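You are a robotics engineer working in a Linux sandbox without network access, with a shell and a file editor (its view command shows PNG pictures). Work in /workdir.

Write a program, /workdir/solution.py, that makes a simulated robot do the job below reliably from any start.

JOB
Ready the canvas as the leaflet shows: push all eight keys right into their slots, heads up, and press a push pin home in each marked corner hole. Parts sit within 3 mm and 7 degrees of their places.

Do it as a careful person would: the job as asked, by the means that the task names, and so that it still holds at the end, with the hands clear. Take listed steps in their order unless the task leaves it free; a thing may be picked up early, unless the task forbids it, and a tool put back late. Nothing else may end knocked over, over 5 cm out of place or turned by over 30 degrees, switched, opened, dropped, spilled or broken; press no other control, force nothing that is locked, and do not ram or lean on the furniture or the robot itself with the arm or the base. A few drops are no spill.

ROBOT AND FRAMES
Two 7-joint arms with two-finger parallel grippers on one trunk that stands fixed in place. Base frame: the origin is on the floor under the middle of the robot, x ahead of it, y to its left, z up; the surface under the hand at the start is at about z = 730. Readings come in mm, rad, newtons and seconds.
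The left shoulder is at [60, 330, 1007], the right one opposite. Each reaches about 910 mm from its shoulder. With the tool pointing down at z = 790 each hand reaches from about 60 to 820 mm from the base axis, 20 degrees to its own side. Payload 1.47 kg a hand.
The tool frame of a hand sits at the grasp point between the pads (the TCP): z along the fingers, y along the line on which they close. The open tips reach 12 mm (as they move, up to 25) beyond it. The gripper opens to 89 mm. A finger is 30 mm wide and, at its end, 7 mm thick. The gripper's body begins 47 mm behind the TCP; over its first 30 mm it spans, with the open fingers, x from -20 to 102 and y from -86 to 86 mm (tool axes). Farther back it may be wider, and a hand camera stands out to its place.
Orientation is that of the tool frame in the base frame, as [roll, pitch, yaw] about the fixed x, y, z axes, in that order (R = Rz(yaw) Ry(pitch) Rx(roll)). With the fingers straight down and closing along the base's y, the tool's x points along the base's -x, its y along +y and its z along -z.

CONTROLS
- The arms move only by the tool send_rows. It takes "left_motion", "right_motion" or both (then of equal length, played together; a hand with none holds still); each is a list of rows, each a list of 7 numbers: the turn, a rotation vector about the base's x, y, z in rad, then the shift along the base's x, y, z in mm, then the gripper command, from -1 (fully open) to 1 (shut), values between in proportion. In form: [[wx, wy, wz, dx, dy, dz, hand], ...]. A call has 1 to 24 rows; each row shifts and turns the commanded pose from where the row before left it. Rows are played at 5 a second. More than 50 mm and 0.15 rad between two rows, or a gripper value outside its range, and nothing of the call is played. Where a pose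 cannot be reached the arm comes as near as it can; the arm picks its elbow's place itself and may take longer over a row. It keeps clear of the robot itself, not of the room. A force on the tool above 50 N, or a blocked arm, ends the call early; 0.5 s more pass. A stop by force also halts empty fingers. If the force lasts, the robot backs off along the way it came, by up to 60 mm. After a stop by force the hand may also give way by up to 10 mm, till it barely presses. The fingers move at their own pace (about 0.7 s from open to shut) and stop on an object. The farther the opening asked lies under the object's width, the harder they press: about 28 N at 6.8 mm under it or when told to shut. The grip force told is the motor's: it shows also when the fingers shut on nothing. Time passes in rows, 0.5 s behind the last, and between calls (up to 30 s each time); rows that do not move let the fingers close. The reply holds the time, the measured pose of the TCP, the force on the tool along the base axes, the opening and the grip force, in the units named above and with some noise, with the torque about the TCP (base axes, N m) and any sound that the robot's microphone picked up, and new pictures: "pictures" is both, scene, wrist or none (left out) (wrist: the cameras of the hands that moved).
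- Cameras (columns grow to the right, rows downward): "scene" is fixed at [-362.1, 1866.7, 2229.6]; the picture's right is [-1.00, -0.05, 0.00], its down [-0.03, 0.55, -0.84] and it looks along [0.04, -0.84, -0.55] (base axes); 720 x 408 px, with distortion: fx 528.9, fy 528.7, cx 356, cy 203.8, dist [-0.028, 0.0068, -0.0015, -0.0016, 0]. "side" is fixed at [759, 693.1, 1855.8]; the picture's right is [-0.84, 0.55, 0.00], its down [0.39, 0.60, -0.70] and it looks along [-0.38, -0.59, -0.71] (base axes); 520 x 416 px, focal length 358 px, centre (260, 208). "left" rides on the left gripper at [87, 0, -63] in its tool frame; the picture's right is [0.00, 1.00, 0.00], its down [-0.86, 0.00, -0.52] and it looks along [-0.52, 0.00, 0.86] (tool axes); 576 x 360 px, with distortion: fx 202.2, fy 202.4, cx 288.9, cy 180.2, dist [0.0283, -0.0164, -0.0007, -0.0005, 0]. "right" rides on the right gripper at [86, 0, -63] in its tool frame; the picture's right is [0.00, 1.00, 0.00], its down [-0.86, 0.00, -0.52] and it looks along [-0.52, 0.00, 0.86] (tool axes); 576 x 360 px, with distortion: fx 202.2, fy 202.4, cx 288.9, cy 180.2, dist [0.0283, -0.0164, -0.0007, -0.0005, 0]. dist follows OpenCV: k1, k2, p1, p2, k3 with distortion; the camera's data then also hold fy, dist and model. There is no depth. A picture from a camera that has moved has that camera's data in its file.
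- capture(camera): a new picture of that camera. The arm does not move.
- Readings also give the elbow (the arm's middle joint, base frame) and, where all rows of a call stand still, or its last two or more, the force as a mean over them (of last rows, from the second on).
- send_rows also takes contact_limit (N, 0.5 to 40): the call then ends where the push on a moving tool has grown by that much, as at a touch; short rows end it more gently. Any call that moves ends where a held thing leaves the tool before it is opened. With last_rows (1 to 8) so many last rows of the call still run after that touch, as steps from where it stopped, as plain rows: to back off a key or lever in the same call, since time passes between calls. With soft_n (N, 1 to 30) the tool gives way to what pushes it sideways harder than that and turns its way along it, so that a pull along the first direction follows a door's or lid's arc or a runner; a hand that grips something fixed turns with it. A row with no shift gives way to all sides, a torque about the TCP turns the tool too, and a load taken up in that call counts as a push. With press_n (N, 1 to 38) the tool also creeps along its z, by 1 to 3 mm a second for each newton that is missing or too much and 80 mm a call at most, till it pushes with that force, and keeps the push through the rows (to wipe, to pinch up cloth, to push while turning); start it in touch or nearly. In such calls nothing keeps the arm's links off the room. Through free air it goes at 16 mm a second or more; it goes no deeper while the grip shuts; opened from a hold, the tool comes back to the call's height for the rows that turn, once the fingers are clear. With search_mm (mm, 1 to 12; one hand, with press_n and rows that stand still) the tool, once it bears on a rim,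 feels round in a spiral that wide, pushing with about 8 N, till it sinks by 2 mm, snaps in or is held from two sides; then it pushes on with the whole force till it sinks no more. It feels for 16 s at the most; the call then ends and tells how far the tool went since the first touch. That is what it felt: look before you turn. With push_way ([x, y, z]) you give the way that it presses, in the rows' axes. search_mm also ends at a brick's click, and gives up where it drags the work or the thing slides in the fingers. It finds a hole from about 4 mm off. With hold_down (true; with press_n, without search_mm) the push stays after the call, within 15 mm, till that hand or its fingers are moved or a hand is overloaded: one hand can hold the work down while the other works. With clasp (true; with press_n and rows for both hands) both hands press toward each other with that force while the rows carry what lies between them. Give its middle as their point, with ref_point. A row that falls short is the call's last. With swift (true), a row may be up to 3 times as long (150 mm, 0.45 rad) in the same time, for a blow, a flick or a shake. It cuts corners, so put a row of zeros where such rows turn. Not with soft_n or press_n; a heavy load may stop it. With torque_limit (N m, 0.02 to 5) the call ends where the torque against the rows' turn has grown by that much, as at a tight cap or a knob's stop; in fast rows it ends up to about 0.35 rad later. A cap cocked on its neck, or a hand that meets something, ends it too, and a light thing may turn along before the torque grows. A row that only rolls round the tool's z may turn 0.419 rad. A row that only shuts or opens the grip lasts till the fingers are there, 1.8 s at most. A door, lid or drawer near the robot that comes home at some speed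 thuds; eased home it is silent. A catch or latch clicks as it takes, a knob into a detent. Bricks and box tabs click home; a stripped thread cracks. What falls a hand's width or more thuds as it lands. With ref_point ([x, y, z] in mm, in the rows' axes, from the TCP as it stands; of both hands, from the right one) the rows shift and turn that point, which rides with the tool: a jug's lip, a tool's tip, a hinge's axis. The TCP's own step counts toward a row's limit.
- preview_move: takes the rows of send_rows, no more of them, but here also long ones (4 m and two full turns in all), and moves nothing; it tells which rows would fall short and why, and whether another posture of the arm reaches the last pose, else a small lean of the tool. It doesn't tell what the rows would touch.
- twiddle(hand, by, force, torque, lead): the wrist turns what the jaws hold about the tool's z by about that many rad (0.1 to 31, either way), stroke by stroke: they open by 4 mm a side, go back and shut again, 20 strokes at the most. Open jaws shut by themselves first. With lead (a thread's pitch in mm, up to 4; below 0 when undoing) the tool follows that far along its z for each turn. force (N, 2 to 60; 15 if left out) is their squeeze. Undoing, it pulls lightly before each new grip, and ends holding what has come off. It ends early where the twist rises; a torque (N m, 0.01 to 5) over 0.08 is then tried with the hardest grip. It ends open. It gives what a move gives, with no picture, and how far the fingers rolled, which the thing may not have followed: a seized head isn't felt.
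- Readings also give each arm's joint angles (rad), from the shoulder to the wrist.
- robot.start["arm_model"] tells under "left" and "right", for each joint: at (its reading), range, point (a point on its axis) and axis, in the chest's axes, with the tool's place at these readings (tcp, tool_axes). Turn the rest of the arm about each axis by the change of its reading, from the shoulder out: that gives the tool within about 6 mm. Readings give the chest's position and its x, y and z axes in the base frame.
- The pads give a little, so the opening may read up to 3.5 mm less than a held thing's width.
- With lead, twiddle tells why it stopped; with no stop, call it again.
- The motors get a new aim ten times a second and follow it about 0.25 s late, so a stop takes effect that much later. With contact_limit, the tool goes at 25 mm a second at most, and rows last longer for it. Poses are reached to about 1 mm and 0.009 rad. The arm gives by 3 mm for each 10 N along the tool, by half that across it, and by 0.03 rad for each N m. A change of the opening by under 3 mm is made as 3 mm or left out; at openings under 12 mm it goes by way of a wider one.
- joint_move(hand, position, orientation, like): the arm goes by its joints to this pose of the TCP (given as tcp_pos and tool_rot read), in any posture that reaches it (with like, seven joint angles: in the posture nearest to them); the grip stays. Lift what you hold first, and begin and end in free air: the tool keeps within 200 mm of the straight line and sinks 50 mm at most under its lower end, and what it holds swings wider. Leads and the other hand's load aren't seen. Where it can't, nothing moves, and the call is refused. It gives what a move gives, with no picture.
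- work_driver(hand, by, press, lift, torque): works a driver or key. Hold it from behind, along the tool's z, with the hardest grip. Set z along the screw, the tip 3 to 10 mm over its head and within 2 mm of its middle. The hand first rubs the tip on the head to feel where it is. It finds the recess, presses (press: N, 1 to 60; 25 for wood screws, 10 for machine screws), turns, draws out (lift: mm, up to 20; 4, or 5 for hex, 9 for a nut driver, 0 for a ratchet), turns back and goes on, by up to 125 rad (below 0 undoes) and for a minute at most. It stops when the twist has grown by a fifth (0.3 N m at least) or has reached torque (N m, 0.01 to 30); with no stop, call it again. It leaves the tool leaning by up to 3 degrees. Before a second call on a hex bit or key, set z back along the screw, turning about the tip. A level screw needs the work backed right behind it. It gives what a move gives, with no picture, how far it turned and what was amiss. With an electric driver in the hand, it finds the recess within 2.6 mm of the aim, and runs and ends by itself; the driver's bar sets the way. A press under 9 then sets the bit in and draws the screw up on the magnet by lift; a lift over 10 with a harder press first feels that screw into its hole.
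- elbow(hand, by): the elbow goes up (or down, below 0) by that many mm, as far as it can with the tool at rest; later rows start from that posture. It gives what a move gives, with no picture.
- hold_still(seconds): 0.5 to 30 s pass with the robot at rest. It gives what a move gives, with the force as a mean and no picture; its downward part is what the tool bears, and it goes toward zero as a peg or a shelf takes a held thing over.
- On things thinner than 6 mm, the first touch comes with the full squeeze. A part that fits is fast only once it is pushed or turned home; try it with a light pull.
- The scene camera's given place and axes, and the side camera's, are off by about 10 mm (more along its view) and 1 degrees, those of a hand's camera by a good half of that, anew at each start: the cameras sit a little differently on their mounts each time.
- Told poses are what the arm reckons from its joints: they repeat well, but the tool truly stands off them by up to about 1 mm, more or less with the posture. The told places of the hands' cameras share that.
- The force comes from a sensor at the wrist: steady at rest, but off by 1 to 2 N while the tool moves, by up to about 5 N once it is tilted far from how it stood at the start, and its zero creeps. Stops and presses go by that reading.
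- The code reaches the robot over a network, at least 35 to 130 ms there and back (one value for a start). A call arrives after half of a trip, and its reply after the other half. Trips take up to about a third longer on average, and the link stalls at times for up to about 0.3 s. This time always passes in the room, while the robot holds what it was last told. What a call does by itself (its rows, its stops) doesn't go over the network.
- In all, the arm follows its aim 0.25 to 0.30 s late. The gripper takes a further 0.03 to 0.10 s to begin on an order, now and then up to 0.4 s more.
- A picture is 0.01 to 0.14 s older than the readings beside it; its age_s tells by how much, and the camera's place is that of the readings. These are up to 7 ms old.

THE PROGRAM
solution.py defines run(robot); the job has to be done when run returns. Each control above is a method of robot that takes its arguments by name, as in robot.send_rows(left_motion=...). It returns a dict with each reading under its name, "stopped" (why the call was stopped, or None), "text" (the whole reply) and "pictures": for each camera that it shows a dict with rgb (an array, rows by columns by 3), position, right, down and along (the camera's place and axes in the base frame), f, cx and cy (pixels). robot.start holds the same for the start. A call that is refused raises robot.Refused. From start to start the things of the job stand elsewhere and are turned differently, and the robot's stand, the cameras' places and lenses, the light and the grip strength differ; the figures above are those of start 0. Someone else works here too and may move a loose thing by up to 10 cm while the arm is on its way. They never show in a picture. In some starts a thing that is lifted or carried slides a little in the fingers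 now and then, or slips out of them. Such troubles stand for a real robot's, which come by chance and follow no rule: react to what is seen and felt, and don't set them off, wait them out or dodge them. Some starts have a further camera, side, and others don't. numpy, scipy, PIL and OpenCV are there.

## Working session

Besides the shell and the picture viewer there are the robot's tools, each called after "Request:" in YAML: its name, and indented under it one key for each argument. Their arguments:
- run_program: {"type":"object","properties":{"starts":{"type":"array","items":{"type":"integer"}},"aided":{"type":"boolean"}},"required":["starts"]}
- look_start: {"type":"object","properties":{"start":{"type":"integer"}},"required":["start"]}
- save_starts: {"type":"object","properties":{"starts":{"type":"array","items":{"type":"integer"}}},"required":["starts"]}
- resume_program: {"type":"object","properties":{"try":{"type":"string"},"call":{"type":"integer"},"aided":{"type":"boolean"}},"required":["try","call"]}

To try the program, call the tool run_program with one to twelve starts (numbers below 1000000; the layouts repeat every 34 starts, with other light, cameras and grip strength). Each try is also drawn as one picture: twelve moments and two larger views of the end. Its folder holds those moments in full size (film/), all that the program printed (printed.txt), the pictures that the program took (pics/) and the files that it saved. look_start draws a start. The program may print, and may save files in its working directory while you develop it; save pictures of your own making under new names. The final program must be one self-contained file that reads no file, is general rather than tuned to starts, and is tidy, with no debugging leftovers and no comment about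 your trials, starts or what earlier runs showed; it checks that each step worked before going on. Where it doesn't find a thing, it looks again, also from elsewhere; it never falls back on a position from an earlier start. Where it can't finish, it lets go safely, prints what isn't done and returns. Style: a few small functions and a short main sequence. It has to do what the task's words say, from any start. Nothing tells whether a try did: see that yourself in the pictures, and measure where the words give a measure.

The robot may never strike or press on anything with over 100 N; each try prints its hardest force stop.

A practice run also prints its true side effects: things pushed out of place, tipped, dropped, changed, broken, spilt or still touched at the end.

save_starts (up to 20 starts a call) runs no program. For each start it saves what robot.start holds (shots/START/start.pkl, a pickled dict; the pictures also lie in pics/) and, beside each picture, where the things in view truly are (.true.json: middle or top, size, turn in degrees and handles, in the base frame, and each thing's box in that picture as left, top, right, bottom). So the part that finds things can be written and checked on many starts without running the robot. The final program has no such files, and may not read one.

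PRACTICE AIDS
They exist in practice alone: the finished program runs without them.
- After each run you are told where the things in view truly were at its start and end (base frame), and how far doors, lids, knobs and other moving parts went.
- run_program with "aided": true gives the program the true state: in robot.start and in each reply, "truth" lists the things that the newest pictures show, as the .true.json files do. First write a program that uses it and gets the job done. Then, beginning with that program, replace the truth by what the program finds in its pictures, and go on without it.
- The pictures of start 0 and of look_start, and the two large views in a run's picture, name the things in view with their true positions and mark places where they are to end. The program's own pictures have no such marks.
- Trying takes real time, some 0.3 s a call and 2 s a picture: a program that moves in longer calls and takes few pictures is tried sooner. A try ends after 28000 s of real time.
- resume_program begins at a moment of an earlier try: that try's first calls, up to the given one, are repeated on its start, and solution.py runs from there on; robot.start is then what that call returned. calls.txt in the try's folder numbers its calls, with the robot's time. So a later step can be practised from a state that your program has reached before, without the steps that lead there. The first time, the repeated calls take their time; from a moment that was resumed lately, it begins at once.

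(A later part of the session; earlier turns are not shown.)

```bash
cd /workdir && ls -la . src tools && cat src/10_geometry.py src/20_models.py
```

```text
.:
total 80
drwxr-xr-x  9 agent agent  4096 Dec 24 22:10 .
drwxr-xr-x 22 root  root   4096 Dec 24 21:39 ..
drwxr-xr-x  2 agent agent  4096 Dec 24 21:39 pics
drwxr-xr-x 38 agent agent  4096 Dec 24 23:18 runs
drwxr-xr-x 36 agent agent  4096 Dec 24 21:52 shots
-rw-r--r--  1 agent agent 44106 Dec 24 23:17 solution.py
drwxr-xr-x  2 agent agent  4096 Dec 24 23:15 src
drwxr-xr-x  3 agent agent  4096 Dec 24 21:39 start0
drwxr-xr-x  2 agent agent  4096 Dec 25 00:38 tools
drwxr-xr-x  2 agent agent  4096 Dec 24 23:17 view

src:
total 68
drwxr-xr-x 2 agent agent 4096 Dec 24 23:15 .
drwxr-xr-x 9 agent agent 4096 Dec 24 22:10 ..
-rw-r--r-- 1 agent agent 3122 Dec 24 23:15 10_geometry.py
-rw-r--r-- 1 agent agent 6857 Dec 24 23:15 20_models.py
-rw-r--r-- 1 agent agent 9054 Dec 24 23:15 30_vision.py
-rw-r--r-- 1 agent agent 3171 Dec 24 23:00 35_search.py
-rw-r--r-- 1 agent agent 6713 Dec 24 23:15 40_arm.py
-rw-r--r-- 1 agent agent 4670 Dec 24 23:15 50_scene.py
-rw-r--r-- 1 agent agent 8981 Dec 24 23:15 60_work.py
-rw-r--r-- 1 agent agent  315 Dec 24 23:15 70_main.py

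tools:
total 136
drwxr-xr-x 2 agent agent 4096 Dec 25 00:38 .
drwxr-xr-x 9 agent agent 4096 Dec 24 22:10 ..
-rw-r--r-- 1 agent agent 2824 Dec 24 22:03 base.py
-rw-r--r-- 1 agent agent  146 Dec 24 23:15 build.sh
-rw-r--r-- 1 agent agent 1223 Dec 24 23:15 dbg.py
-rw-r--r-- 1 agent agent  942 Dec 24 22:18 dev0.py
-rw-r--r-- 1 agent agent 2231 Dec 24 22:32 exp1.py
-rw-r--r-- 1 agent agent  617 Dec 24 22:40 exp2.py
-rw-r--r-- 1 agent agent  151 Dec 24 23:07 exp3.py
-rw-r--r-- 1 agent agent 1248 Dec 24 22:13 fitfinger.py
-rw-r--r-- 1 agent agent 1128 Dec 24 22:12 fitpin.py
-rw-r--r-- 1 agent agent 5268 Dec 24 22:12 fitshape.py
-rw-r--r-- 1 agent agent 2715 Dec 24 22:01 geo.py
-rw-r--r-- 1 agent agent 1537 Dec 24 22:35 leaf.py
-rw-r--r-- 1 agent agent  697 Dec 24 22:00 m1.py
-rw-r--r-- 1 agent agent 1166 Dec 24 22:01 m2.py
-rw-r--r-- 1 agent agent 4961 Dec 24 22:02 m3.py
-rw-r--r-- 1 agent agent  394 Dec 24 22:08 m4.py
-rw-r--r-- 1 agent agent 1233 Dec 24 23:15 off.py
-rw-r--r-- 1 agent agent  710 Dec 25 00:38 show.py
-rw-r--r-- 1 agent agent  622 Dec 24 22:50 t_cal.py
-rw-r--r-- 1 agent agent  685 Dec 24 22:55 t_can.py
-rw-r--r-- 1 agent agent 1962 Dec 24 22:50 t_fing.py
-rw-r--r-- 1 agent agent  654 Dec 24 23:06 t_grips.py
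-rw-r--r-- 1 agent agent 1640 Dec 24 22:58 t_layer.py
-rw-r--r-- 1 agent agent  857 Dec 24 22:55 t_mask.py
-rw-r--r-- 1 agent agent 1305 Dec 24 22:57 t_parts.py
-rw-r--r-- 1 agent agent  530 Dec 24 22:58 t_pin.py
-rw-r--r-- 1 agent agent  702 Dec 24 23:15 t_study.py
-rw-r--r-- 1 agent agent  982 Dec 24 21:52 truth.py
-rw-r--r-- 1 agent agent 2035 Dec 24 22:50 vt.py
-rw-r--r-- 1 agent agent  755 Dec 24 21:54 z.py
"""Key a stretched canvas and pin its corners, as its leaflet shows.

Lengths are in mm and poses are 4 x 4 matrices. Things are located by fitting models of
them to the edges in the hand cameras' pictures; grips are chosen on a height map.
"""
from collections import namedtuple
from contextlib import suppress
from functools import cache
from itertools import product

import cv2
import numpy as np
from scipy.ndimage import gaussian_filter, gaussian_filter1d
from scipy.spatial import ConvexHull
from scipy.spatial.transform import Rotation

SIDES = (1, -1)


# ---------------------------------------------------------------- poses

def pose(rotation=np.eye(3), position=(0, 0, 0)):
    matrix = np.eye(4)
    matrix[:3, :3], matrix[:3, 3] = rotation, position
    return matrix


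def shift(x=0.0, y=0.0, z=0.0):
    return pose(position=(x, y, z))


def turn(axis, degrees):
    return nudge(np.r_[np.radians(degrees) * np.eye(3)['xyz'.index(axis)], 0, 0, 0])


def nudge(change):
    """The pose given by a rotation vector and a shift."""
    return pose(cv2.Rodrigues(np.array(change[:3], float))[0], change[3:])


def inverse(at):
    return pose(at[:3, :3].T, -at[:3, :3].T @ at[:3, 3])


def carry(at, points):
    return np.asarray(points, float) @ at[:3, :3].T + at[:3, 3]


def distance(a, b):
    return np.linalg.norm(a[:3, 3] - b[:3, 3])


def angle(a, b):
    """Degrees between two directions."""
    return np.degrees(np.arctan2(np.linalg.norm(np.cross(a, b)), np.dot(a, b)))


def heading(direction):
    return np.degrees(np.arctan2(direction[1], direction[0]))


def wrap(degrees):
    return (degrees + 180) % 360 - 180


def box(xs, ys, zs):
    return np.array(list(product(xs, ys, zs)), float)


def lathe(*rings):
    """Corners of a convex solid of revolution, from (radius, height) pairs."""
    around = np.arange(24) * np.pi / 12
    return np.array([(r * np.cos(a), r * np.sin(a), z) for r, z in rings for a in around])


def filling(pieces, spacing):
    """Points spread evenly through some convex pieces."""
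    clouds = []
    for piece in pieces:
        grid = box(*(np.linspace(low, high, int((high - low) / spacing) + 2)
                     for low, high in zip(piece.min(axis=0), piece.max(axis=0))))
        planes = ConvexHull(piece).equations
        clouds.append(grid[(grid @ planes[:, :3].T + planes[:, 3]).max(axis=1) < 0.5])
    return np.vstack(clouds)


def solid(corners, at=np.eye(4)):
    """The box round some corners, as its pose and half sizes."""
    low, high = corners.min(axis=0), corners.max(axis=0)
    return at @ shift(*(low + high) / 2), (high - low) / 2


def clearance(clouds, solids):
    """For each cloud of points, how far it stays from the solids; below 0 it cuts one."""
    points = np.float32(clouds).reshape(-1, 3).T
    gaps = np.full(points.shape[1], np.inf, np.float32)
    for at, half in solids:
        to_box = np.float32(inverse(at))
        beyond = abs(to_box[:3, :3] @ points + to_box[:3, 3:]) - np.float32(half)[:, None]
        np.minimum(gaps, beyond.max(axis=0), out=gaps)
    return gaps.reshape(clouds.shape[:-1]).min(axis=-1)


# ---------------------------------------------------------------- shapes

class Shape:
    """Convex pieces, the picture layer that shows their outline, and how they may lie."""

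    def __init__(self, pieces, layer, attitudes=()):
        self.pieces, self.layer, self.attitudes = pieces, layer, np.array(attitudes)
        self.core = filling(pieces, 6) if attitudes else None

    def solids(self, at):
        return [solid(piece, at) for piece in self.pieces]


# The canvas frame has its origin in the middle of the stretcher's top, y along the long bars.
# A key's is under the middle of its head, x along the blade; a pin's under its flange.
BOARD_TOP, TABLE_TOP = -36, -47
TABLE_HEIGHT = 730
TRAVEL_HEIGHT = TABLE_HEIGHT + 92
WIDE_OPEN = 89
VOXEL = 3
SPACE = np.mgrid[-260:150:VOXEL, -390:390:VOXEL, TABLE_TOP - 4:36:VOXEL].transpose(1, 2, 3, 0)

CANVAS = Shape([box((71.5 * s, 92.4 * s), (-118, 118), [0]) for s in SIDES]
               + [box((-92.4, 92.4), (97 * s, 118 * s), [0]) for s in SIDES], 'wood')
KEY = Shape([np.vstack([box((-4, 44.4), (-8, 8), (0, 4)), box([59], (-6, 6), (0, 4)),
                        box([62], (-4, 4), (1.3, 2.7))]),
             box((-4, 4), (-8, 8), (0, 14.2))], 'dark',
            [turn('z', yaw) @ turn('y', pitch) @ turn('x', roll) for yaw, pitch, roll
             in product(range(0, 360, 10), (-20, 0, 20), range(0, 360, 90))])
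PIN = Shape([lathe((11, 0), (11, 2.2), (7.8, 5.3)), lathe((6.4, 2.2), (5.8, 25.7)),
             lathe((5.8, 23.3), (8.9, 25.7), (8.9, 28.1))], 'red',
            [np.eye(4), turn('x', 180)]
            + [turn('z', yaw) @ turn('y', tilt) @ turn('z', -yaw)
               for yaw, tilt in product(range(0, 360, 15), (45, 70, 95, 120))])


def finger_length(width):
    """How far the fingertips reach beyond the TCP at an opening."""
    return np.sqrt(55 ** 2 - (width / 2 - 8.5) ** 2) - 30


def fingers(width):
    """Pad, plate and rib of both fingers, in the tool frame."""
    pieces = [box((-14.3, 13.3), (0, 3), (-1, -33)), box((-16.4, 15.4), (0.9, 7.3), (-1.5, -34)),
              box((-8.8, 7.8), (0.9, 13.9), (-11, -38))]
    return Shape([(piece + (0, width / 2, finger_length(width))) * (1, s, 1)
                  for piece in pieces for s in SIDES], 'dark')


def fixtures(canvas):
    """The solids that stay put: table, board, stretcher, its stops, pin holders and leaflet."""
    low = TABLE_TOP - 60
    pieces = [box((-500, 500), (-600, 600), (low, TABLE_TOP)),
              box((-195, 135), (-330, 330), (low, BOARD_TOP)),
              box((-100, 100), (-125, 125), (low, BOARD_TOP + 4))]
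    for s in SIDES:
        pieces += [box((71.5 * s, 101.5 * s), (-127, 127), (low, 0)),
                   box((-101.5, 101.5), (97 * s, 127 * s), (low, 0))]
        pieces += [box((70 * t, 115 * t), (95 * s, 140 * s), (low, BOARD_TOP + 14)) for t in SIDES]
        pieces += [box((-168, -142), (y * s - 13, y * s + 13), (low, BOARD_TOP + 16))
                   for y in (30, 85)]
    leaflet = canvas @ shift(135, 0, TABLE_TOP) @ turn('y', 36)
    return [solid(piece, canvas) for piece in pieces] + [
        solid(box((0, 60), (-300, 300), (0, 330)), leaflet)]


def hand_pieces(width):
    """The fingers' links, the gripper's body, the camera with its stalk, and the wrist."""
    tip, gap = finger_length(width), width / 2
    links = np.vstack([box((-20, 20), (gap - 3, gap + 24), [tip - 31]),
                       box((-20, 20), (gap / 2 - 2, gap + 50), [tip - 65])])
    return [links, links * (1, -1, 1), box((-22, 22), (-gap - 50, gap + 50), (-45, -80)),
            box((-40, 40), (-66, 66), (-80, -140)), box((66, 106), (-22, 22), (-43, -160)),
            lathe((52, -140), (52, -190)), lathe((85, -190), (85, -290))]


@cache
def hand_cloud(opening):
    """Points that stand for a hand, closest together at its fingers."""
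    pieces = hand_pieces(opening)
    return np.vstack([filling(fingers(opening).pieces, 6), filling(pieces[:5], 16), *pieces[5:]])


# ---------------------------------------------------------------- parts and seats

# A grip lists poses of the tool in the part's frame, all turned alike, the best first.
Grip = namedtuple('Grip', 'poses width opening cost')
# A part goes `depth` into its seat along its `way`; its `spins` leave it looking the same.
Kind = namedtuple('Kind', 'name shape count extent way depth play spins grips pushers')
Seat = namedtuple('Seat', 'kind at')


class Part:
    def __init__(self, kind, at):
        self.kind, self.at = kind, at


def fingertips_at(point, lean, side, width, across=0.0, beyond=0.0):
    """A tool that closes along x and leans about it, with its tips at or beyond a point."""
    return (shift(*point) @ turn('x', lean) @ turn('z', 90 * side) @ turn('x', 180)
            @ shift(across, 0, beyond - finger_length(width)))


def grips_on(face, width, leans, least_cover, keep_off):
    """Grips whose pads cover enough of a face's points and keep off a piece of the part."""
    grips, cloud = [], filling(fingers(width).pieces, 4)
    for lean, side in product(leans, SIDES):
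        poses = np.array([fingertips_at(face.mean(axis=0), lean, side, width, across, beyond)
                          for across, beyond in product(np.arange(-12, 13, 1.5), range(12))])
        x, _, z = np.transpose([carry(inverse(at), face) for at in poses], (2, 0, 1))
        inside = np.minimum(13.8 - abs(x), finger_length(width) - 1 - z)
        cover = (0.5 + np.tanh(inside / 2) / 2).mean(axis=1)
        cover *= clearance(np.array([carry(at, cloud) for at in poses]), [solid(keep_off)]) > 1.2
        order = [k for k in np.argsort(-cover) if cover[k] > least_cover]
        if order:
            grips.append(Grip(poses[order], width, width + 14, 0))
    return grips


KEY_GRIPS = grips_on(box([0], range(-7, 8, 2), range(5, 14, 2)), 8, range(-90, 91, 10), 0.3,
                     KEY.pieces[0])
PIN_GRIPS = grips_on(box([0], range(-5, 6, 2), range(22, 33, 2)), 17.7, range(0, 71, 10), 0.7,
                     PIN.pieces[0])
KEYS = Kind('key', KEY, 8, np.vstack([*KEY.pieces, (62, 0, 2)]), np.array([1, 0, 0]), 20, 0.5,
            [np.eye(4)], KEY_GRIPS,
            [Grip(shift(x=-11.5) @ grip.poses, 0, 0, 0) for grip in KEY_GRIPS])
PINS = Kind('pin', PIN, 4, np.vstack([*PIN.pieces, (0, 0, -12)]), np.array([0, 0, -1]), 12, 3,
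            [turn('z', a) for a in range(0, 360, 15)], PIN_GRIPS,
            [Grip(fingertips_at((0, 0, 26.6), lean, side, 0, side * min(lean, 15))[None], 0, 0, 0)
             for lean, side in product((0, 15, 25, 35), SIDES)])
CORNERS = list(product(SIDES, SIDES))
SEATS = ([Seat(KEYS, shift(29.5 * x, 84 * y, -20.8) @ turn('z', 90 - 90 * x)) for y, x in CORNERS]
         + [Seat(KEYS, shift(58.5 * x, -55 * y, -14) @ turn('z', -90 * y)) for y, x in CORNERS]
         + [Seat(PINS, shift(86.5 * x, 112 * y, 0)) for y, x in CORNERS])
```

```bash
cd /workdir && cat src/30_vision.py src/35_search.py
```

```text
# ---------------------------------------------------------------- pictures

def told_camera(picture):
    return pose(np.transpose([picture['right'], picture['down'], picture['along']]),
                picture['position'])


def colour_masks(rgb):
    """From 0 to 1, how much each pixel looks like wood, a red pin or a dark key."""
    logs = np.log(rgb + 15)
    logs -= np.median(logs[::4, ::4], axis=(0, 1))
    red = np.clip(logs @ np.float32([1, -1.8, 0.8]) / 0.3 - 0.5, 0, 1)
    wood = np.clip(logs @ np.float32([1, 0, -1]) / 0.25 - 0.3, 0, 1)
    dark = cv2.morphologyEx(logs.max(axis=2), cv2.MORPH_BLACKHAT, np.ones((31, 31)))
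    return {'wood': wood - red * wood, 'red': red,
            'dark': np.clip(dark / 0.3 - 0.3, 0, 1) * (1 - wood)}


class View:
    """A hand camera's picture, freed of distortion, and the hand's state as it was taken."""

    def __init__(self, picture, arm):
        self.arm, self.tool, self.width = arm, arm.at, arm.read('width')
        self.lens = np.array([[picture['f'], 0, picture['cx']],
                              [0, picture.get('fy', picture['f']), picture['cy']], [0, 0, 1]])
        self.size = picture['rgb'].shape[1::-1]
        maps = cv2.initUndistortRectifyMap(self.lens, np.array(picture.get('dist', [0.] * 5)),
                                           None, self.lens, self.size, cv2.CV_32FC2)
        rgb = cv2.remap(picture['rgb'], *maps, cv2.INTER_CUBIC, borderMode=cv2.BORDER_REPLICATE)
        self.rgb = rgb
        rgb = cv2.GaussianBlur(np.float32(rgb), (0, 0), 0.6)
        self.masks = colour_masks(rgb)
        rgb /= rgb.mean(axis=(0, 1))
        self.layers = {'dark': -rgb.mean(axis=2), 'wood': rgb @ np.float32([0.8, 0, -0.6]),
                       'red': rgb @ np.float32([0.6, -1, 0.1])}

    @property
    def camera(self):
        return self.tool @ self.arm.mount

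    def project(self, points):
        """The pixels of points given in the camera's frame."""
        return points @ self.lens[:2].T / np.maximum(points[..., 2:], 1)

    def shows(self, points):
        """Which points, given in the camera's frame, are in the picture and clear of the hand."""
        free = np.zeros(self.size[::-1], np.uint8)
        free[4:-4, 4:-4] = 1
        tip, gap = finger_length(self.width), self.width / 2
        for s in SIDES:
            for piece in (box((-17, 17), (gap - 1, gap + 9), (tip + 1.5, tip - 40)),
                          box((-10, 10), (gap, gap + 16), (tip - 7, tip - 40)),
                          np.vstack([box((-20, 20), (gap - 3, gap + 24), [tip - 31]),
                                     box((-20, 20), (gap / 2 - 2, gap + 50), [tip - 65])])):
                corners = self.project(carry(inverse(self.arm.mount), piece * (1, s, 1)))
                cv2.fillConvexPoly(free, cv2.convexHull(np.int32(corners.round())), 0)
        return sample(free, self.project(points), cv2.INTER_NEAREST) > 0


class FingerView(View):
    """The brightest of one hand's pictures, in which only the fingers stay dark."""

    def __init__(self, views):
        vars(self).update(vars(views[0]))
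        self.layers = {'dark': np.min([view.layers['dark'] for view in views], axis=0)}

    def shows(self, points):
        return carry(self.arm.mount, points)[:, 2] > finger_length(self.width) - 24


def sample(image, pixels, interpolation=cv2.INTER_LINEAR):
    grid = np.float32(pixels).reshape(len(pixels), -1, 2)
    return cv2.remap(image, grid, None, interpolation).reshape(pixels.shape[:-1])


def outline(shape, view, in_camera):
    """Points of a shape that lie on its silhouette, their pixels and the outward normals."""
    hulls, samples = [], []
    for piece in shape.pieces:
        corners = view.project(carry(in_camera, piece))
        order = cv2.convexHull(np.float32(corners), returnPoints=False)[:, 0]
        order = np.r_[order, order[0]]
        sides = np.diff(corners[order], axis=0)
        lengths = np.hypot(*sides.T) + 1e-9
        normals = sides[:, ::-1] * (1, -1) / lengths[:, None]
        hulls.append((normals, (normals * corners[order[:-1]]).sum(axis=1)))
        run = np.r_[0, np.minimum(lengths, 400).cumsum()]
        spots = np.interp(np.arange(1, run[-1], 2), run, np.arange(len(run)))
        side, share = spots.astype(int), spots[:, None] % 1
        samples.append(np.c_[piece[order[side]] * (1 - share) + piece[order[side + 1]] * share,
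                             normals[side]])
    points, normals = np.hsplit(np.vstack(samples), [3])
    pixels = view.project(carry(in_camera, points))
    outer = np.all([((pixels + 1.2 * normals) @ facing.T - reach).max(axis=1) > 0.6
                    for facing, reach in hulls], axis=0)
    return points[outer], pixels[outer], normals[outer]


def find_edges(image, pixels, normals, span):
    """How far along each normal the image falls off most steeply, and how steeply."""
    steps = np.arange(-span - 2, span + 2.1, 0.5)
    profiles = sample(image, pixels[:, None] + steps[:, None] * normals[:, None], cv2.INTER_CUBIC)
    fall = -2 * gaussian_filter1d(profiles, 0.8, order=1)
    best = (fall * np.exp(-0.5 * (steps / span) ** 2) * (abs(steps) <= span)).argmax(axis=1)
    peak = fall[np.arange(len(best)), best]
    mass = np.maximum(fall - peak[:, None] / 2, 1e-9) * (abs(steps - steps[best, None]) <= 2)
    return mass @ steps / mass.sum(axis=1), peak


def match(shape, view, in_camera, span, solids):
    """The visible outline's points and normals, the edges found for them, and weights."""
    points, pixels, normals = outline(shape, view, in_camera)
    local = carry(in_camera, points)
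    sight = local[:, None] * (1 - np.arange(4, 80, 4)[:, None]
                              / np.linalg.norm(local, axis=1)[:, None, None])
    seen = view.shows(local) & (clearance(carry(view.camera, sight), solids) > 0)
    offsets, peaks = find_edges(view.layers[shape.layer], pixels, normals, span)
    found = pixels + offsets[:, None] * normals
    return points[seen], normals[seen], found[seen], np.clip(peaks[seen] / 0.04 - 0.5, 0, 1)


def adjust(sightings, spread, spans, solids=()):
    """The change, of about the given spread, that lays outlines on the pictures' edges.

    sightings(change) lists (shape, view, the shape's pose in the camera). Also returns
    the share of the outlines that then lies on edges.
    """
    def misfit(change):
        return np.concatenate([
            ((view.project(carry(in_camera, points)) - found) * normals).sum(axis=1)
            for (_, view, in_camera), (points, normals, found, _)
            in zip(sightings(change[1:] * spread), matches)]) + 0.3 * change[0]

    change, unit = np.zeros(len(spread) + 1), np.eye(len(spread) + 1)
    for span in spans:
        matches = [match(*sighting, span, solids) for sighting in sightings(change[1:] * spread)]
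        weights = np.concatenate([each[3] for each in matches])
        errors, step = misfit(change), 0 * change
        slopes = np.transpose([(misfit(change + 0.01 * axis) - errors) * 100 for axis in unit])
        for softness in (1, 0.5, 0.3, 0.3):
            pull = slopes.T * weights / (1 + ((errors + slopes @ step) / (softness * span)) ** 2)
            step = -np.linalg.solve(pull @ slopes + unit, pull @ errors + change)
        change += step
    adjust.last = errors + slopes @ step, weights
    return change[1:] * spread, weights @ (abs(errors + slopes @ step) < 1) / max(len(weights), 30)


def spread_of(degrees, mm):
    return np.r_[np.radians(degrees) * np.ones(3), np.ones(3) * mm]


def fit(shape, at, views, solids, spread, spans=(5, 3, 2, 2), about=None):
    """Refine a shape's pose by turning and shifting it about its middle, or in a given frame."""
    if about is None:
        about = shift(*carry(at, np.vstack(shape.pieces).mean(axis=0)))
    views = [view for view in views if view.shows(carry(inverse(view.camera) @ at,
                                                        np.vstack(shape.pieces))).any()]
    if not views:
        return at, 0

    def moved(change):
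        return about @ nudge(change) @ inverse(about) @ at

    change, score = adjust(lambda change: [(shape, view, inverse(view.camera) @ moved(change))
                                           for view in views], spread, spans, solids)
    return moved(change), score


def calibrate(arm, views, canvas=None):
    """Find how a camera truly sits on its hand, from the fingers and the canvas."""
    still = FingerView(views)

    def sightings(change):
        seen_from = inverse(arm.mount @ nudge(change[:6]))
        return [(fingers(still.width), still, seen_from)] + [
            (CANVAS, view, seen_from @ inverse(view.tool) @ canvas @ nudge(change[6:]))
            for view in views if canvas is not None]

    spread = np.r_[spread_of(0.1 if canvas is None else 1, 10), spread_of((0.05, 0.05, 2), 5)]
    change, score = adjust(sightings, spread, (40, 30, 15, 8, 4, 2) if canvas is None
                           else (8, 6, 4, 3, 2, 2))
    arm.mount = arm.mount @ nudge(change[:6])
    return change, score


# ---------------------------------------------------------------- searching

def evidence(views, layer, points):
    """The mean of a colour mask at some points, over the views that show them."""
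    total, count = 0, 0.3
    for view in views:
        local = carry(inverse(view.camera), points)
        shown = view.shows(local)
        total, count = total + shown * sample(view.masks[layer], view.project(local)), count + shown
    return np.float32(total / count)


def find_canvas(views):
    """The stretcher's rough pose, as the best match of a wooden frame; None if there is none."""
    plan = np.mgrid[200:1000:3, -500:500:3, :1].T[0] + (0, 0, TABLE_HEIGHT - TABLE_TOP)
    wood = evidence(views, 'wood', plan)
    best, found = 0.3, None
    for yaw in range(-90, 90, 5):
        x, y, _ = abs(carry(turn('z', -yaw), np.mgrid[-150:151:3, -150:151:3, :1].T[0])).T
        frame = ((x < 92) & (y < 118) & ((x > 69) | (y > 95))).T
        template = np.float32(frame / frame.sum() - ~frame / (~frame).sum())
        _, score, _, (column, row) = cv2.minMaxLoc(cv2.matchTemplate(wood, template, cv2.TM_CCORR))
        if score > best:
            best, found = score, shift(*plan[row + 50, column + 50]) @ turn('z', yaw)
    return found


def guesses(shape, volume, seed):
    """The most likely poses, well apart, of a part that covers the seed's voxel."""
    cores = shape.core @ shape.attitudes[:, :3, :3].transpose(0, 2, 1)
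    cells = np.int32((cores[:, None] - cores[:, :, None]) / VOXEL + seed + 0.5)
    cover = volume.ravel()[np.ravel_multi_index(cells.T, volume.shape, mode='clip')].mean(axis=0)
    best, found = cover.max(axis=0), []
    while len(found) < 7 and best.max() > max(0.3, 0.75 * cover.max()):
        k = best.argmax()
        found.append(shift(*SPACE[seed] - cores[k, cover[:, k].argmax()]) @ shape.attitudes[k])
        best[(shape.attitudes * shape.attitudes[k]).sum(axis=(1, 2)) > 3.2] = 0
    return found


def find_parts(shape, count, canvas, views, solids):
    """The poses of up to `count` parts of a shape that lie outside the known solids."""
    volume = evidence(views, shape.layer, carry(canvas, SPACE))
    likely = volume > 0.05
    points = carry(canvas, SPACE[likely])[:, None]
    volume[likely] *= clearance(points, solids) > -1
    seeds, found = gaussian_filter(volume, 1.2), []
    for _ in range(count + 12):
        if len(found) == count:
            break
        seed = np.unravel_index(seeds.argmax(), seeds.shape)
        fits = [fit(shape, canvas @ guess, views, solids, spread_of(15, 4), (6, 4, 3, 2, 2))
                for guess in guesses(shape, volume, seed)]
        at, score = max(fits, key=lambda each: each[1], default=(None, 0))
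        find_parts.log.append((seeds[seed], SPACE[seed], sorted([round(float(f[1]), 2) for f in fits])[::-1], at))
        seeds[np.linalg.norm(SPACE - SPACE[seed], axis=-1) < 15] = 0
        if score > 0.7 and all(distance(at, other) > 10 for other in found):
            found.append(at)
            gaps = clearance(points, shape.solids(at))
            volume[likely] *= gaps > 4
            seeds[likely] *= np.clip(gaps / 25 - 0.2, 0, 1)
    return found
```

```bash
cd /workdir && cat src/40_arm.py src/50_scene.py
```

```text
# ---------------------------------------------------------------- arms

class Setback(Exception):
    """A step did not work; the seat in question is tried afresh."""


def attitude(tool):
    """A tool's lean from straight down (a rotation vector) and the heading of its x."""
    axis = np.cross((0, 0, -1), tool[:3, 2])
    lean = axis / (np.linalg.norm(axis) + 1e-9) * np.arccos(np.clip(-tool[2, 2], -1, 1))
    return lean, heading((nudge(np.r_[-lean, 0, 0, 0]) @ tool)[:3, 0])


def tool_pose(position, facing, lean=(0, 0, 0)):
    return nudge(np.r_[lean, position]) @ turn('z', facing) @ turn('x', 180)


def between(start, end, stride, spin=None):
    """Poses from start to end in steps that are short enough for rows."""
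    (lean, facing), (end_lean, end_facing) = attitude(start), attitude(end)
    spin = wrap(end_facing - facing) if spin is None else spin
    swing = abs(np.radians(spin)) + np.linalg.norm(end_lean - lean)
    count = int(max(distance(start, end) / stride, swing / 0.12)) + 1
    return [tool_pose(start[:3, 3] + share * (end - start)[:3, 3], facing + share * spin,
                      lean + share * (end_lean - lean))
            for share in np.arange(1, count + 1) / count]


class Arm:
    def __init__(self, robot, name):
        self.robot, self.name, self.side = robot, name, 1 if name == 'left' else -1
        self.shoulder = np.add(robot.start['chest position'],
                               robot.start['arm_model'][name]['point'][0])
        self.note(robot.start)
        self.told_mount = inverse(self.at) @ told_camera(robot.start['pictures'][name])
        self.mount, self.opening = self.told_mount, WIDE_OPEN
        self.rest = tool_pose((400, 520 * self.side, 1020), -90 * self.side)
        self.load = None

    def note(self, reading):
        self.reading = reading
        self.at = pose(Rotation.from_euler('xyz', self.read('tool_rot')).as_matrix(),
                       self.read('tcp_pos'))

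    def read(self, what):
        return self.reading[f'{self.name}_{what}']

    def look(self):
        picture = self.robot.capture(camera=self.name)['pictures'][self.name]
        self.at = told_camera(picture) @ inverse(self.told_mount)
        return View(picture, self)

    def motion(self, path):
        return {f'{self.name}_motion': [
            [*Rotation.from_matrix(b[:3, :3] @ a[:3, :3].T).as_rotvec().tolist(),
             *(b - a)[:3, 3].tolist(), 1 - 2 * self.opening / WIDE_OPEN]
            for a, b in zip([self.at] + path, path)]}

    def follow(self, path, **options):
        """Play a path; False if it was stopped on the way."""
        for first in range(0, len(path), 24):
            self.note(self.robot.send_rows(**self.motion(path[first:first + 24]), **options))
            if self.reading['stopped']:
                return False
        return True

    def slide(self, target, stride=12, **options):
        return self.follow(between(self.at, target, stride), **options)

    def ease(self, target):
        """Go straight to a pose near other things, and make good what is left of the way."""
        if self.slide(target, 5, contact_limit=5) and distance(self.at, target) > 0.4:
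            self.slide(target)
        if distance(self.at, target) > 2.5:
            raise Setback(f'the {self.name} hand was held up')

    def rise(self):
        if not self.slide(self.raised(self.at), 5, contact_limit=8):
            raise Setback(f'the {self.name} hand was stopped as it rose')

    def set_opening(self, opening):
        self.opening = opening
        self.follow([self.at])

    def raised(self, tool):
        """A pose, lifted as far as it takes for hand and load to pass over everything."""
        cloud = hand_cloud(24)
        if self.load:
            cloud = np.vstack([cloud, carry(self.load.at, self.load.kind.extent)])
        return shift(z=max(0, TRAVEL_HEIGHT - carry(tool, cloud)[:, 2].min())) @ tool

    def wrist(self, tool):
        return tool[:3, 3] - 247 * tool[:3, 2] - self.shoulder

    def wound(self, tool):
        """About how far the last joint is from its middle, in degrees."""
        return wrap(attitude(tool)[1] - heading(self.wrist(tool)))

    def effort(self, tool):
        """A guess at how awkward a pose is for this arm."""
        lean, reach = angle(tool[:3, 2], (0, 0, -1)), np.linalg.norm(self.wrist(tool))
        if lean > 66 or reach > 720:
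            return np.inf
        return ((lean / 30) ** 2 + reach / 200 + (max(0, reach - 620) / 40) ** 2
                + (max(0, abs(self.wound(tool)) - 110) / 20) ** 2)

    def route(self, start, end):
        """The way over everything from one pose to above another, without overwinding."""
        wound = self.wound(start)
        if start is self.at:
            joint = self.side * np.degrees(self.read('joint angles')[6])
            wound = joint + wrap(wound - joint)
        spin = self.wound(end) - wound + wrap(heading(self.wrist(end)) - heading(self.wrist(start)))
        path = [self.raised(at) for at in between(self.raised(start), self.raised(end), 30, spin)]
        return between(start, self.raised(start), 20) + path

    def reaches(self, *stops):
        """Whether the arm can visit these poses in turn, coming down on each from above."""
        path = []
        for start, end in zip((self.at,) + stops, stops):
            route = self.route(start, end)
            path += route[::-(len(route) // (22 // len(stops)) + 1)][::-1] + [end]
        reply = self.robot.preview_move(**self.motion(path))
        self.why = reply['text']
        return 'fall short' not in reply['text']

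    def travel(self, target):
        """Go over everything to a pose, or to above it if it is low."""
        target = self.raised(target)
        if not self.reaches(target):
            self.reposture(target)
        elif not self.follow(self.route(self.at, target)):
            raise Setback(f'the {self.name} hand was stopped on its way')
        if distance(self.at, target) > 15:
            raise Setback(f'the {self.name} hand fell short')

    def reposture(self, target):
        """Go to a pose by the joints, high above the work, and end with the elbow up."""
        print('   REPOSTURE', self.why[:200])
        self.slide(shift(z=80) @ self.raised(self.at), 20)
        bearing = np.radians(heading(self.wrist(target)))
        self.note(self.robot.joint_move(
            hand=self.name, position=(target[:3, 3] + (0, 0, 80)).tolist(),
            orientation=Rotation.from_matrix(target[:3, :3]).as_euler('xyz').tolist(),
            like=[-self.side * bearing, 0.3, 0, 1.8, 0, 1,
                  self.side * np.radians(self.wound(target))]))
        self.slide(target, 20)


# ---------------------------------------------------------------- the scene

class Scene:
    """What is known of the canvas and the parts, and the arms that work on them."""

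    def __init__(self, robot):
        self.arms = [Arm(robot, 'right'), Arm(robot, 'left')]
        self.canvas = find_canvas([View(robot.start['pictures'][arm.name], arm)
                                   for arm in self.arms])
        self.parts, self.doubt, self.dice = [], 0, np.random.default_rng(0)

    def solids(self, but=None):
        return fixtures(self.canvas) + [each for part in self.parts if part is not but
                                        for each in part.kind.shape.solids(part.at)]

    def gap(self, part, seat):
        """How far a part is short of home in a seat; None if it is not in that seat."""
        kind, off = seat.kind, inverse(self.canvas @ seat.at) @ part.at
        if part.kind is not kind:
            return None
        gap, tip = -off[:3, 3] @ kind.way, kind.extent[-1]
        astray = np.linalg.norm(np.cross(carry(off, tip) - tip, kind.way))
        upright = angle(off[:3, 2], (0, 0, 1)) < 20
        return gap if -4 < gap < kind.depth and astray < 4 and upright else None

    def occupant(self, seat):
        return next((part for part in self.parts if self.gap(part, seat) is not None), None)

    def is_done(self, seat):
        part = self.occupant(seat)
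        return part is not None and self.gap(part, seat) < 2

    def loose(self, kind):
        return [part for part in self.parts
                if part.kind is kind and all(self.gap(part, seat) is None for seat in SEATS)]

    def make_way(self, arm=None):
        """Send all arms but one to their rest."""
        for other in self.arms:
            if other is not arm and distance(other.at, other.rest) > 20:
                other.travel(other.rest)

    def tour(self, arm):
        """Pictures of this arm's half of the table, from all sides."""
        self.make_way(arm)
        arm.opening, views = WIDE_OPEN, []
        for x, y, facing in ((-200, -50, -90), (-100, 130, -90), (20, 330, 90), (-110, 150, 90)):
            camera = carry(self.canvas, (x, y * arm.side, 185))
            tool = tool_pose(camera, facing * arm.side) @ shift(*-arm.told_mount[:3, 3])
            if arm.reaches(tool):
                arm.travel(tool)
                views.append(arm.look())
        return views

    def survey(self):
        """Look the table over with both hands, and locate the canvas and every part anew."""
        tours = [self.tour(arm) for arm in self.arms]
        self.study(tours)

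    def study(self, tours):
        views = sum(tours, [])
        fresh = [(arm, tour) for arm, tour in zip(self.arms, tours) if arm.mount is arm.told_mount]
        for arm, tour in fresh:
            calibrate(arm, tour)
        canvas = find_canvas(views)
        if canvas is None:
            raise Setback('the canvas is not to be seen')
        for arm, tour in fresh:
            calibrate(arm, tour, canvas)
        seated = [part for part in map(self.occupant, SEATS) if part]
        self.canvas, _ = fit(CANVAS, canvas, views, (), spread_of((0.05, 0.05, 2), 5), (8, 5, 3, 2, 2))
        self.parts = seated[:]
        for part in seated:
            self.refit(part, views)
        for kind in (PINS, KEYS):
            missing = kind.count - sum(part.kind is kind for part in self.parts)
            self.parts += [Part(kind, at) for at in find_parts(kind.shape, missing, self.canvas,
                                                               views, self.solids())]

    def refit(self, part, views, spread=spread_of(3, 2)):
        """Locate a part near where it is thought to be; it is forgotten if it isn't there."""
        at, score = fit(part.kind.shape, part.at, views, self.solids(but=part), spread)
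        log(f'refit {part.kind.name} {score:.2f}', (at - part.at)[:3, 3], f'{angle(at[:3,2],part.at[:3,2]):.1f}')
        part.at = at
        if score < 0.6:
            self.parts.remove(part)
        return score >= 0.6

    def look_closely(self, arm):
        """A picture from over the canvas, by which the canvas's pose is brought up to date."""
        view = arm.look()
        at, score = fit(CANVAS, self.canvas, [view], (), spread_of((0.1, 0.1, 0.5), (2, 2, 0.5)))
        log(f'v{view.n} canvas {score:.2f}', (at - self.canvas)[:3, 3], f'{heading(at[:3,0]):.2f}')
        if score < 0.45:
            raise Setback('the canvas is not where it was')
        for part in filter(None, [self.occupant(seat) for seat in SEATS]):
            part.at = at @ inverse(self.canvas) @ part.at
        self.canvas = at
        return view
```

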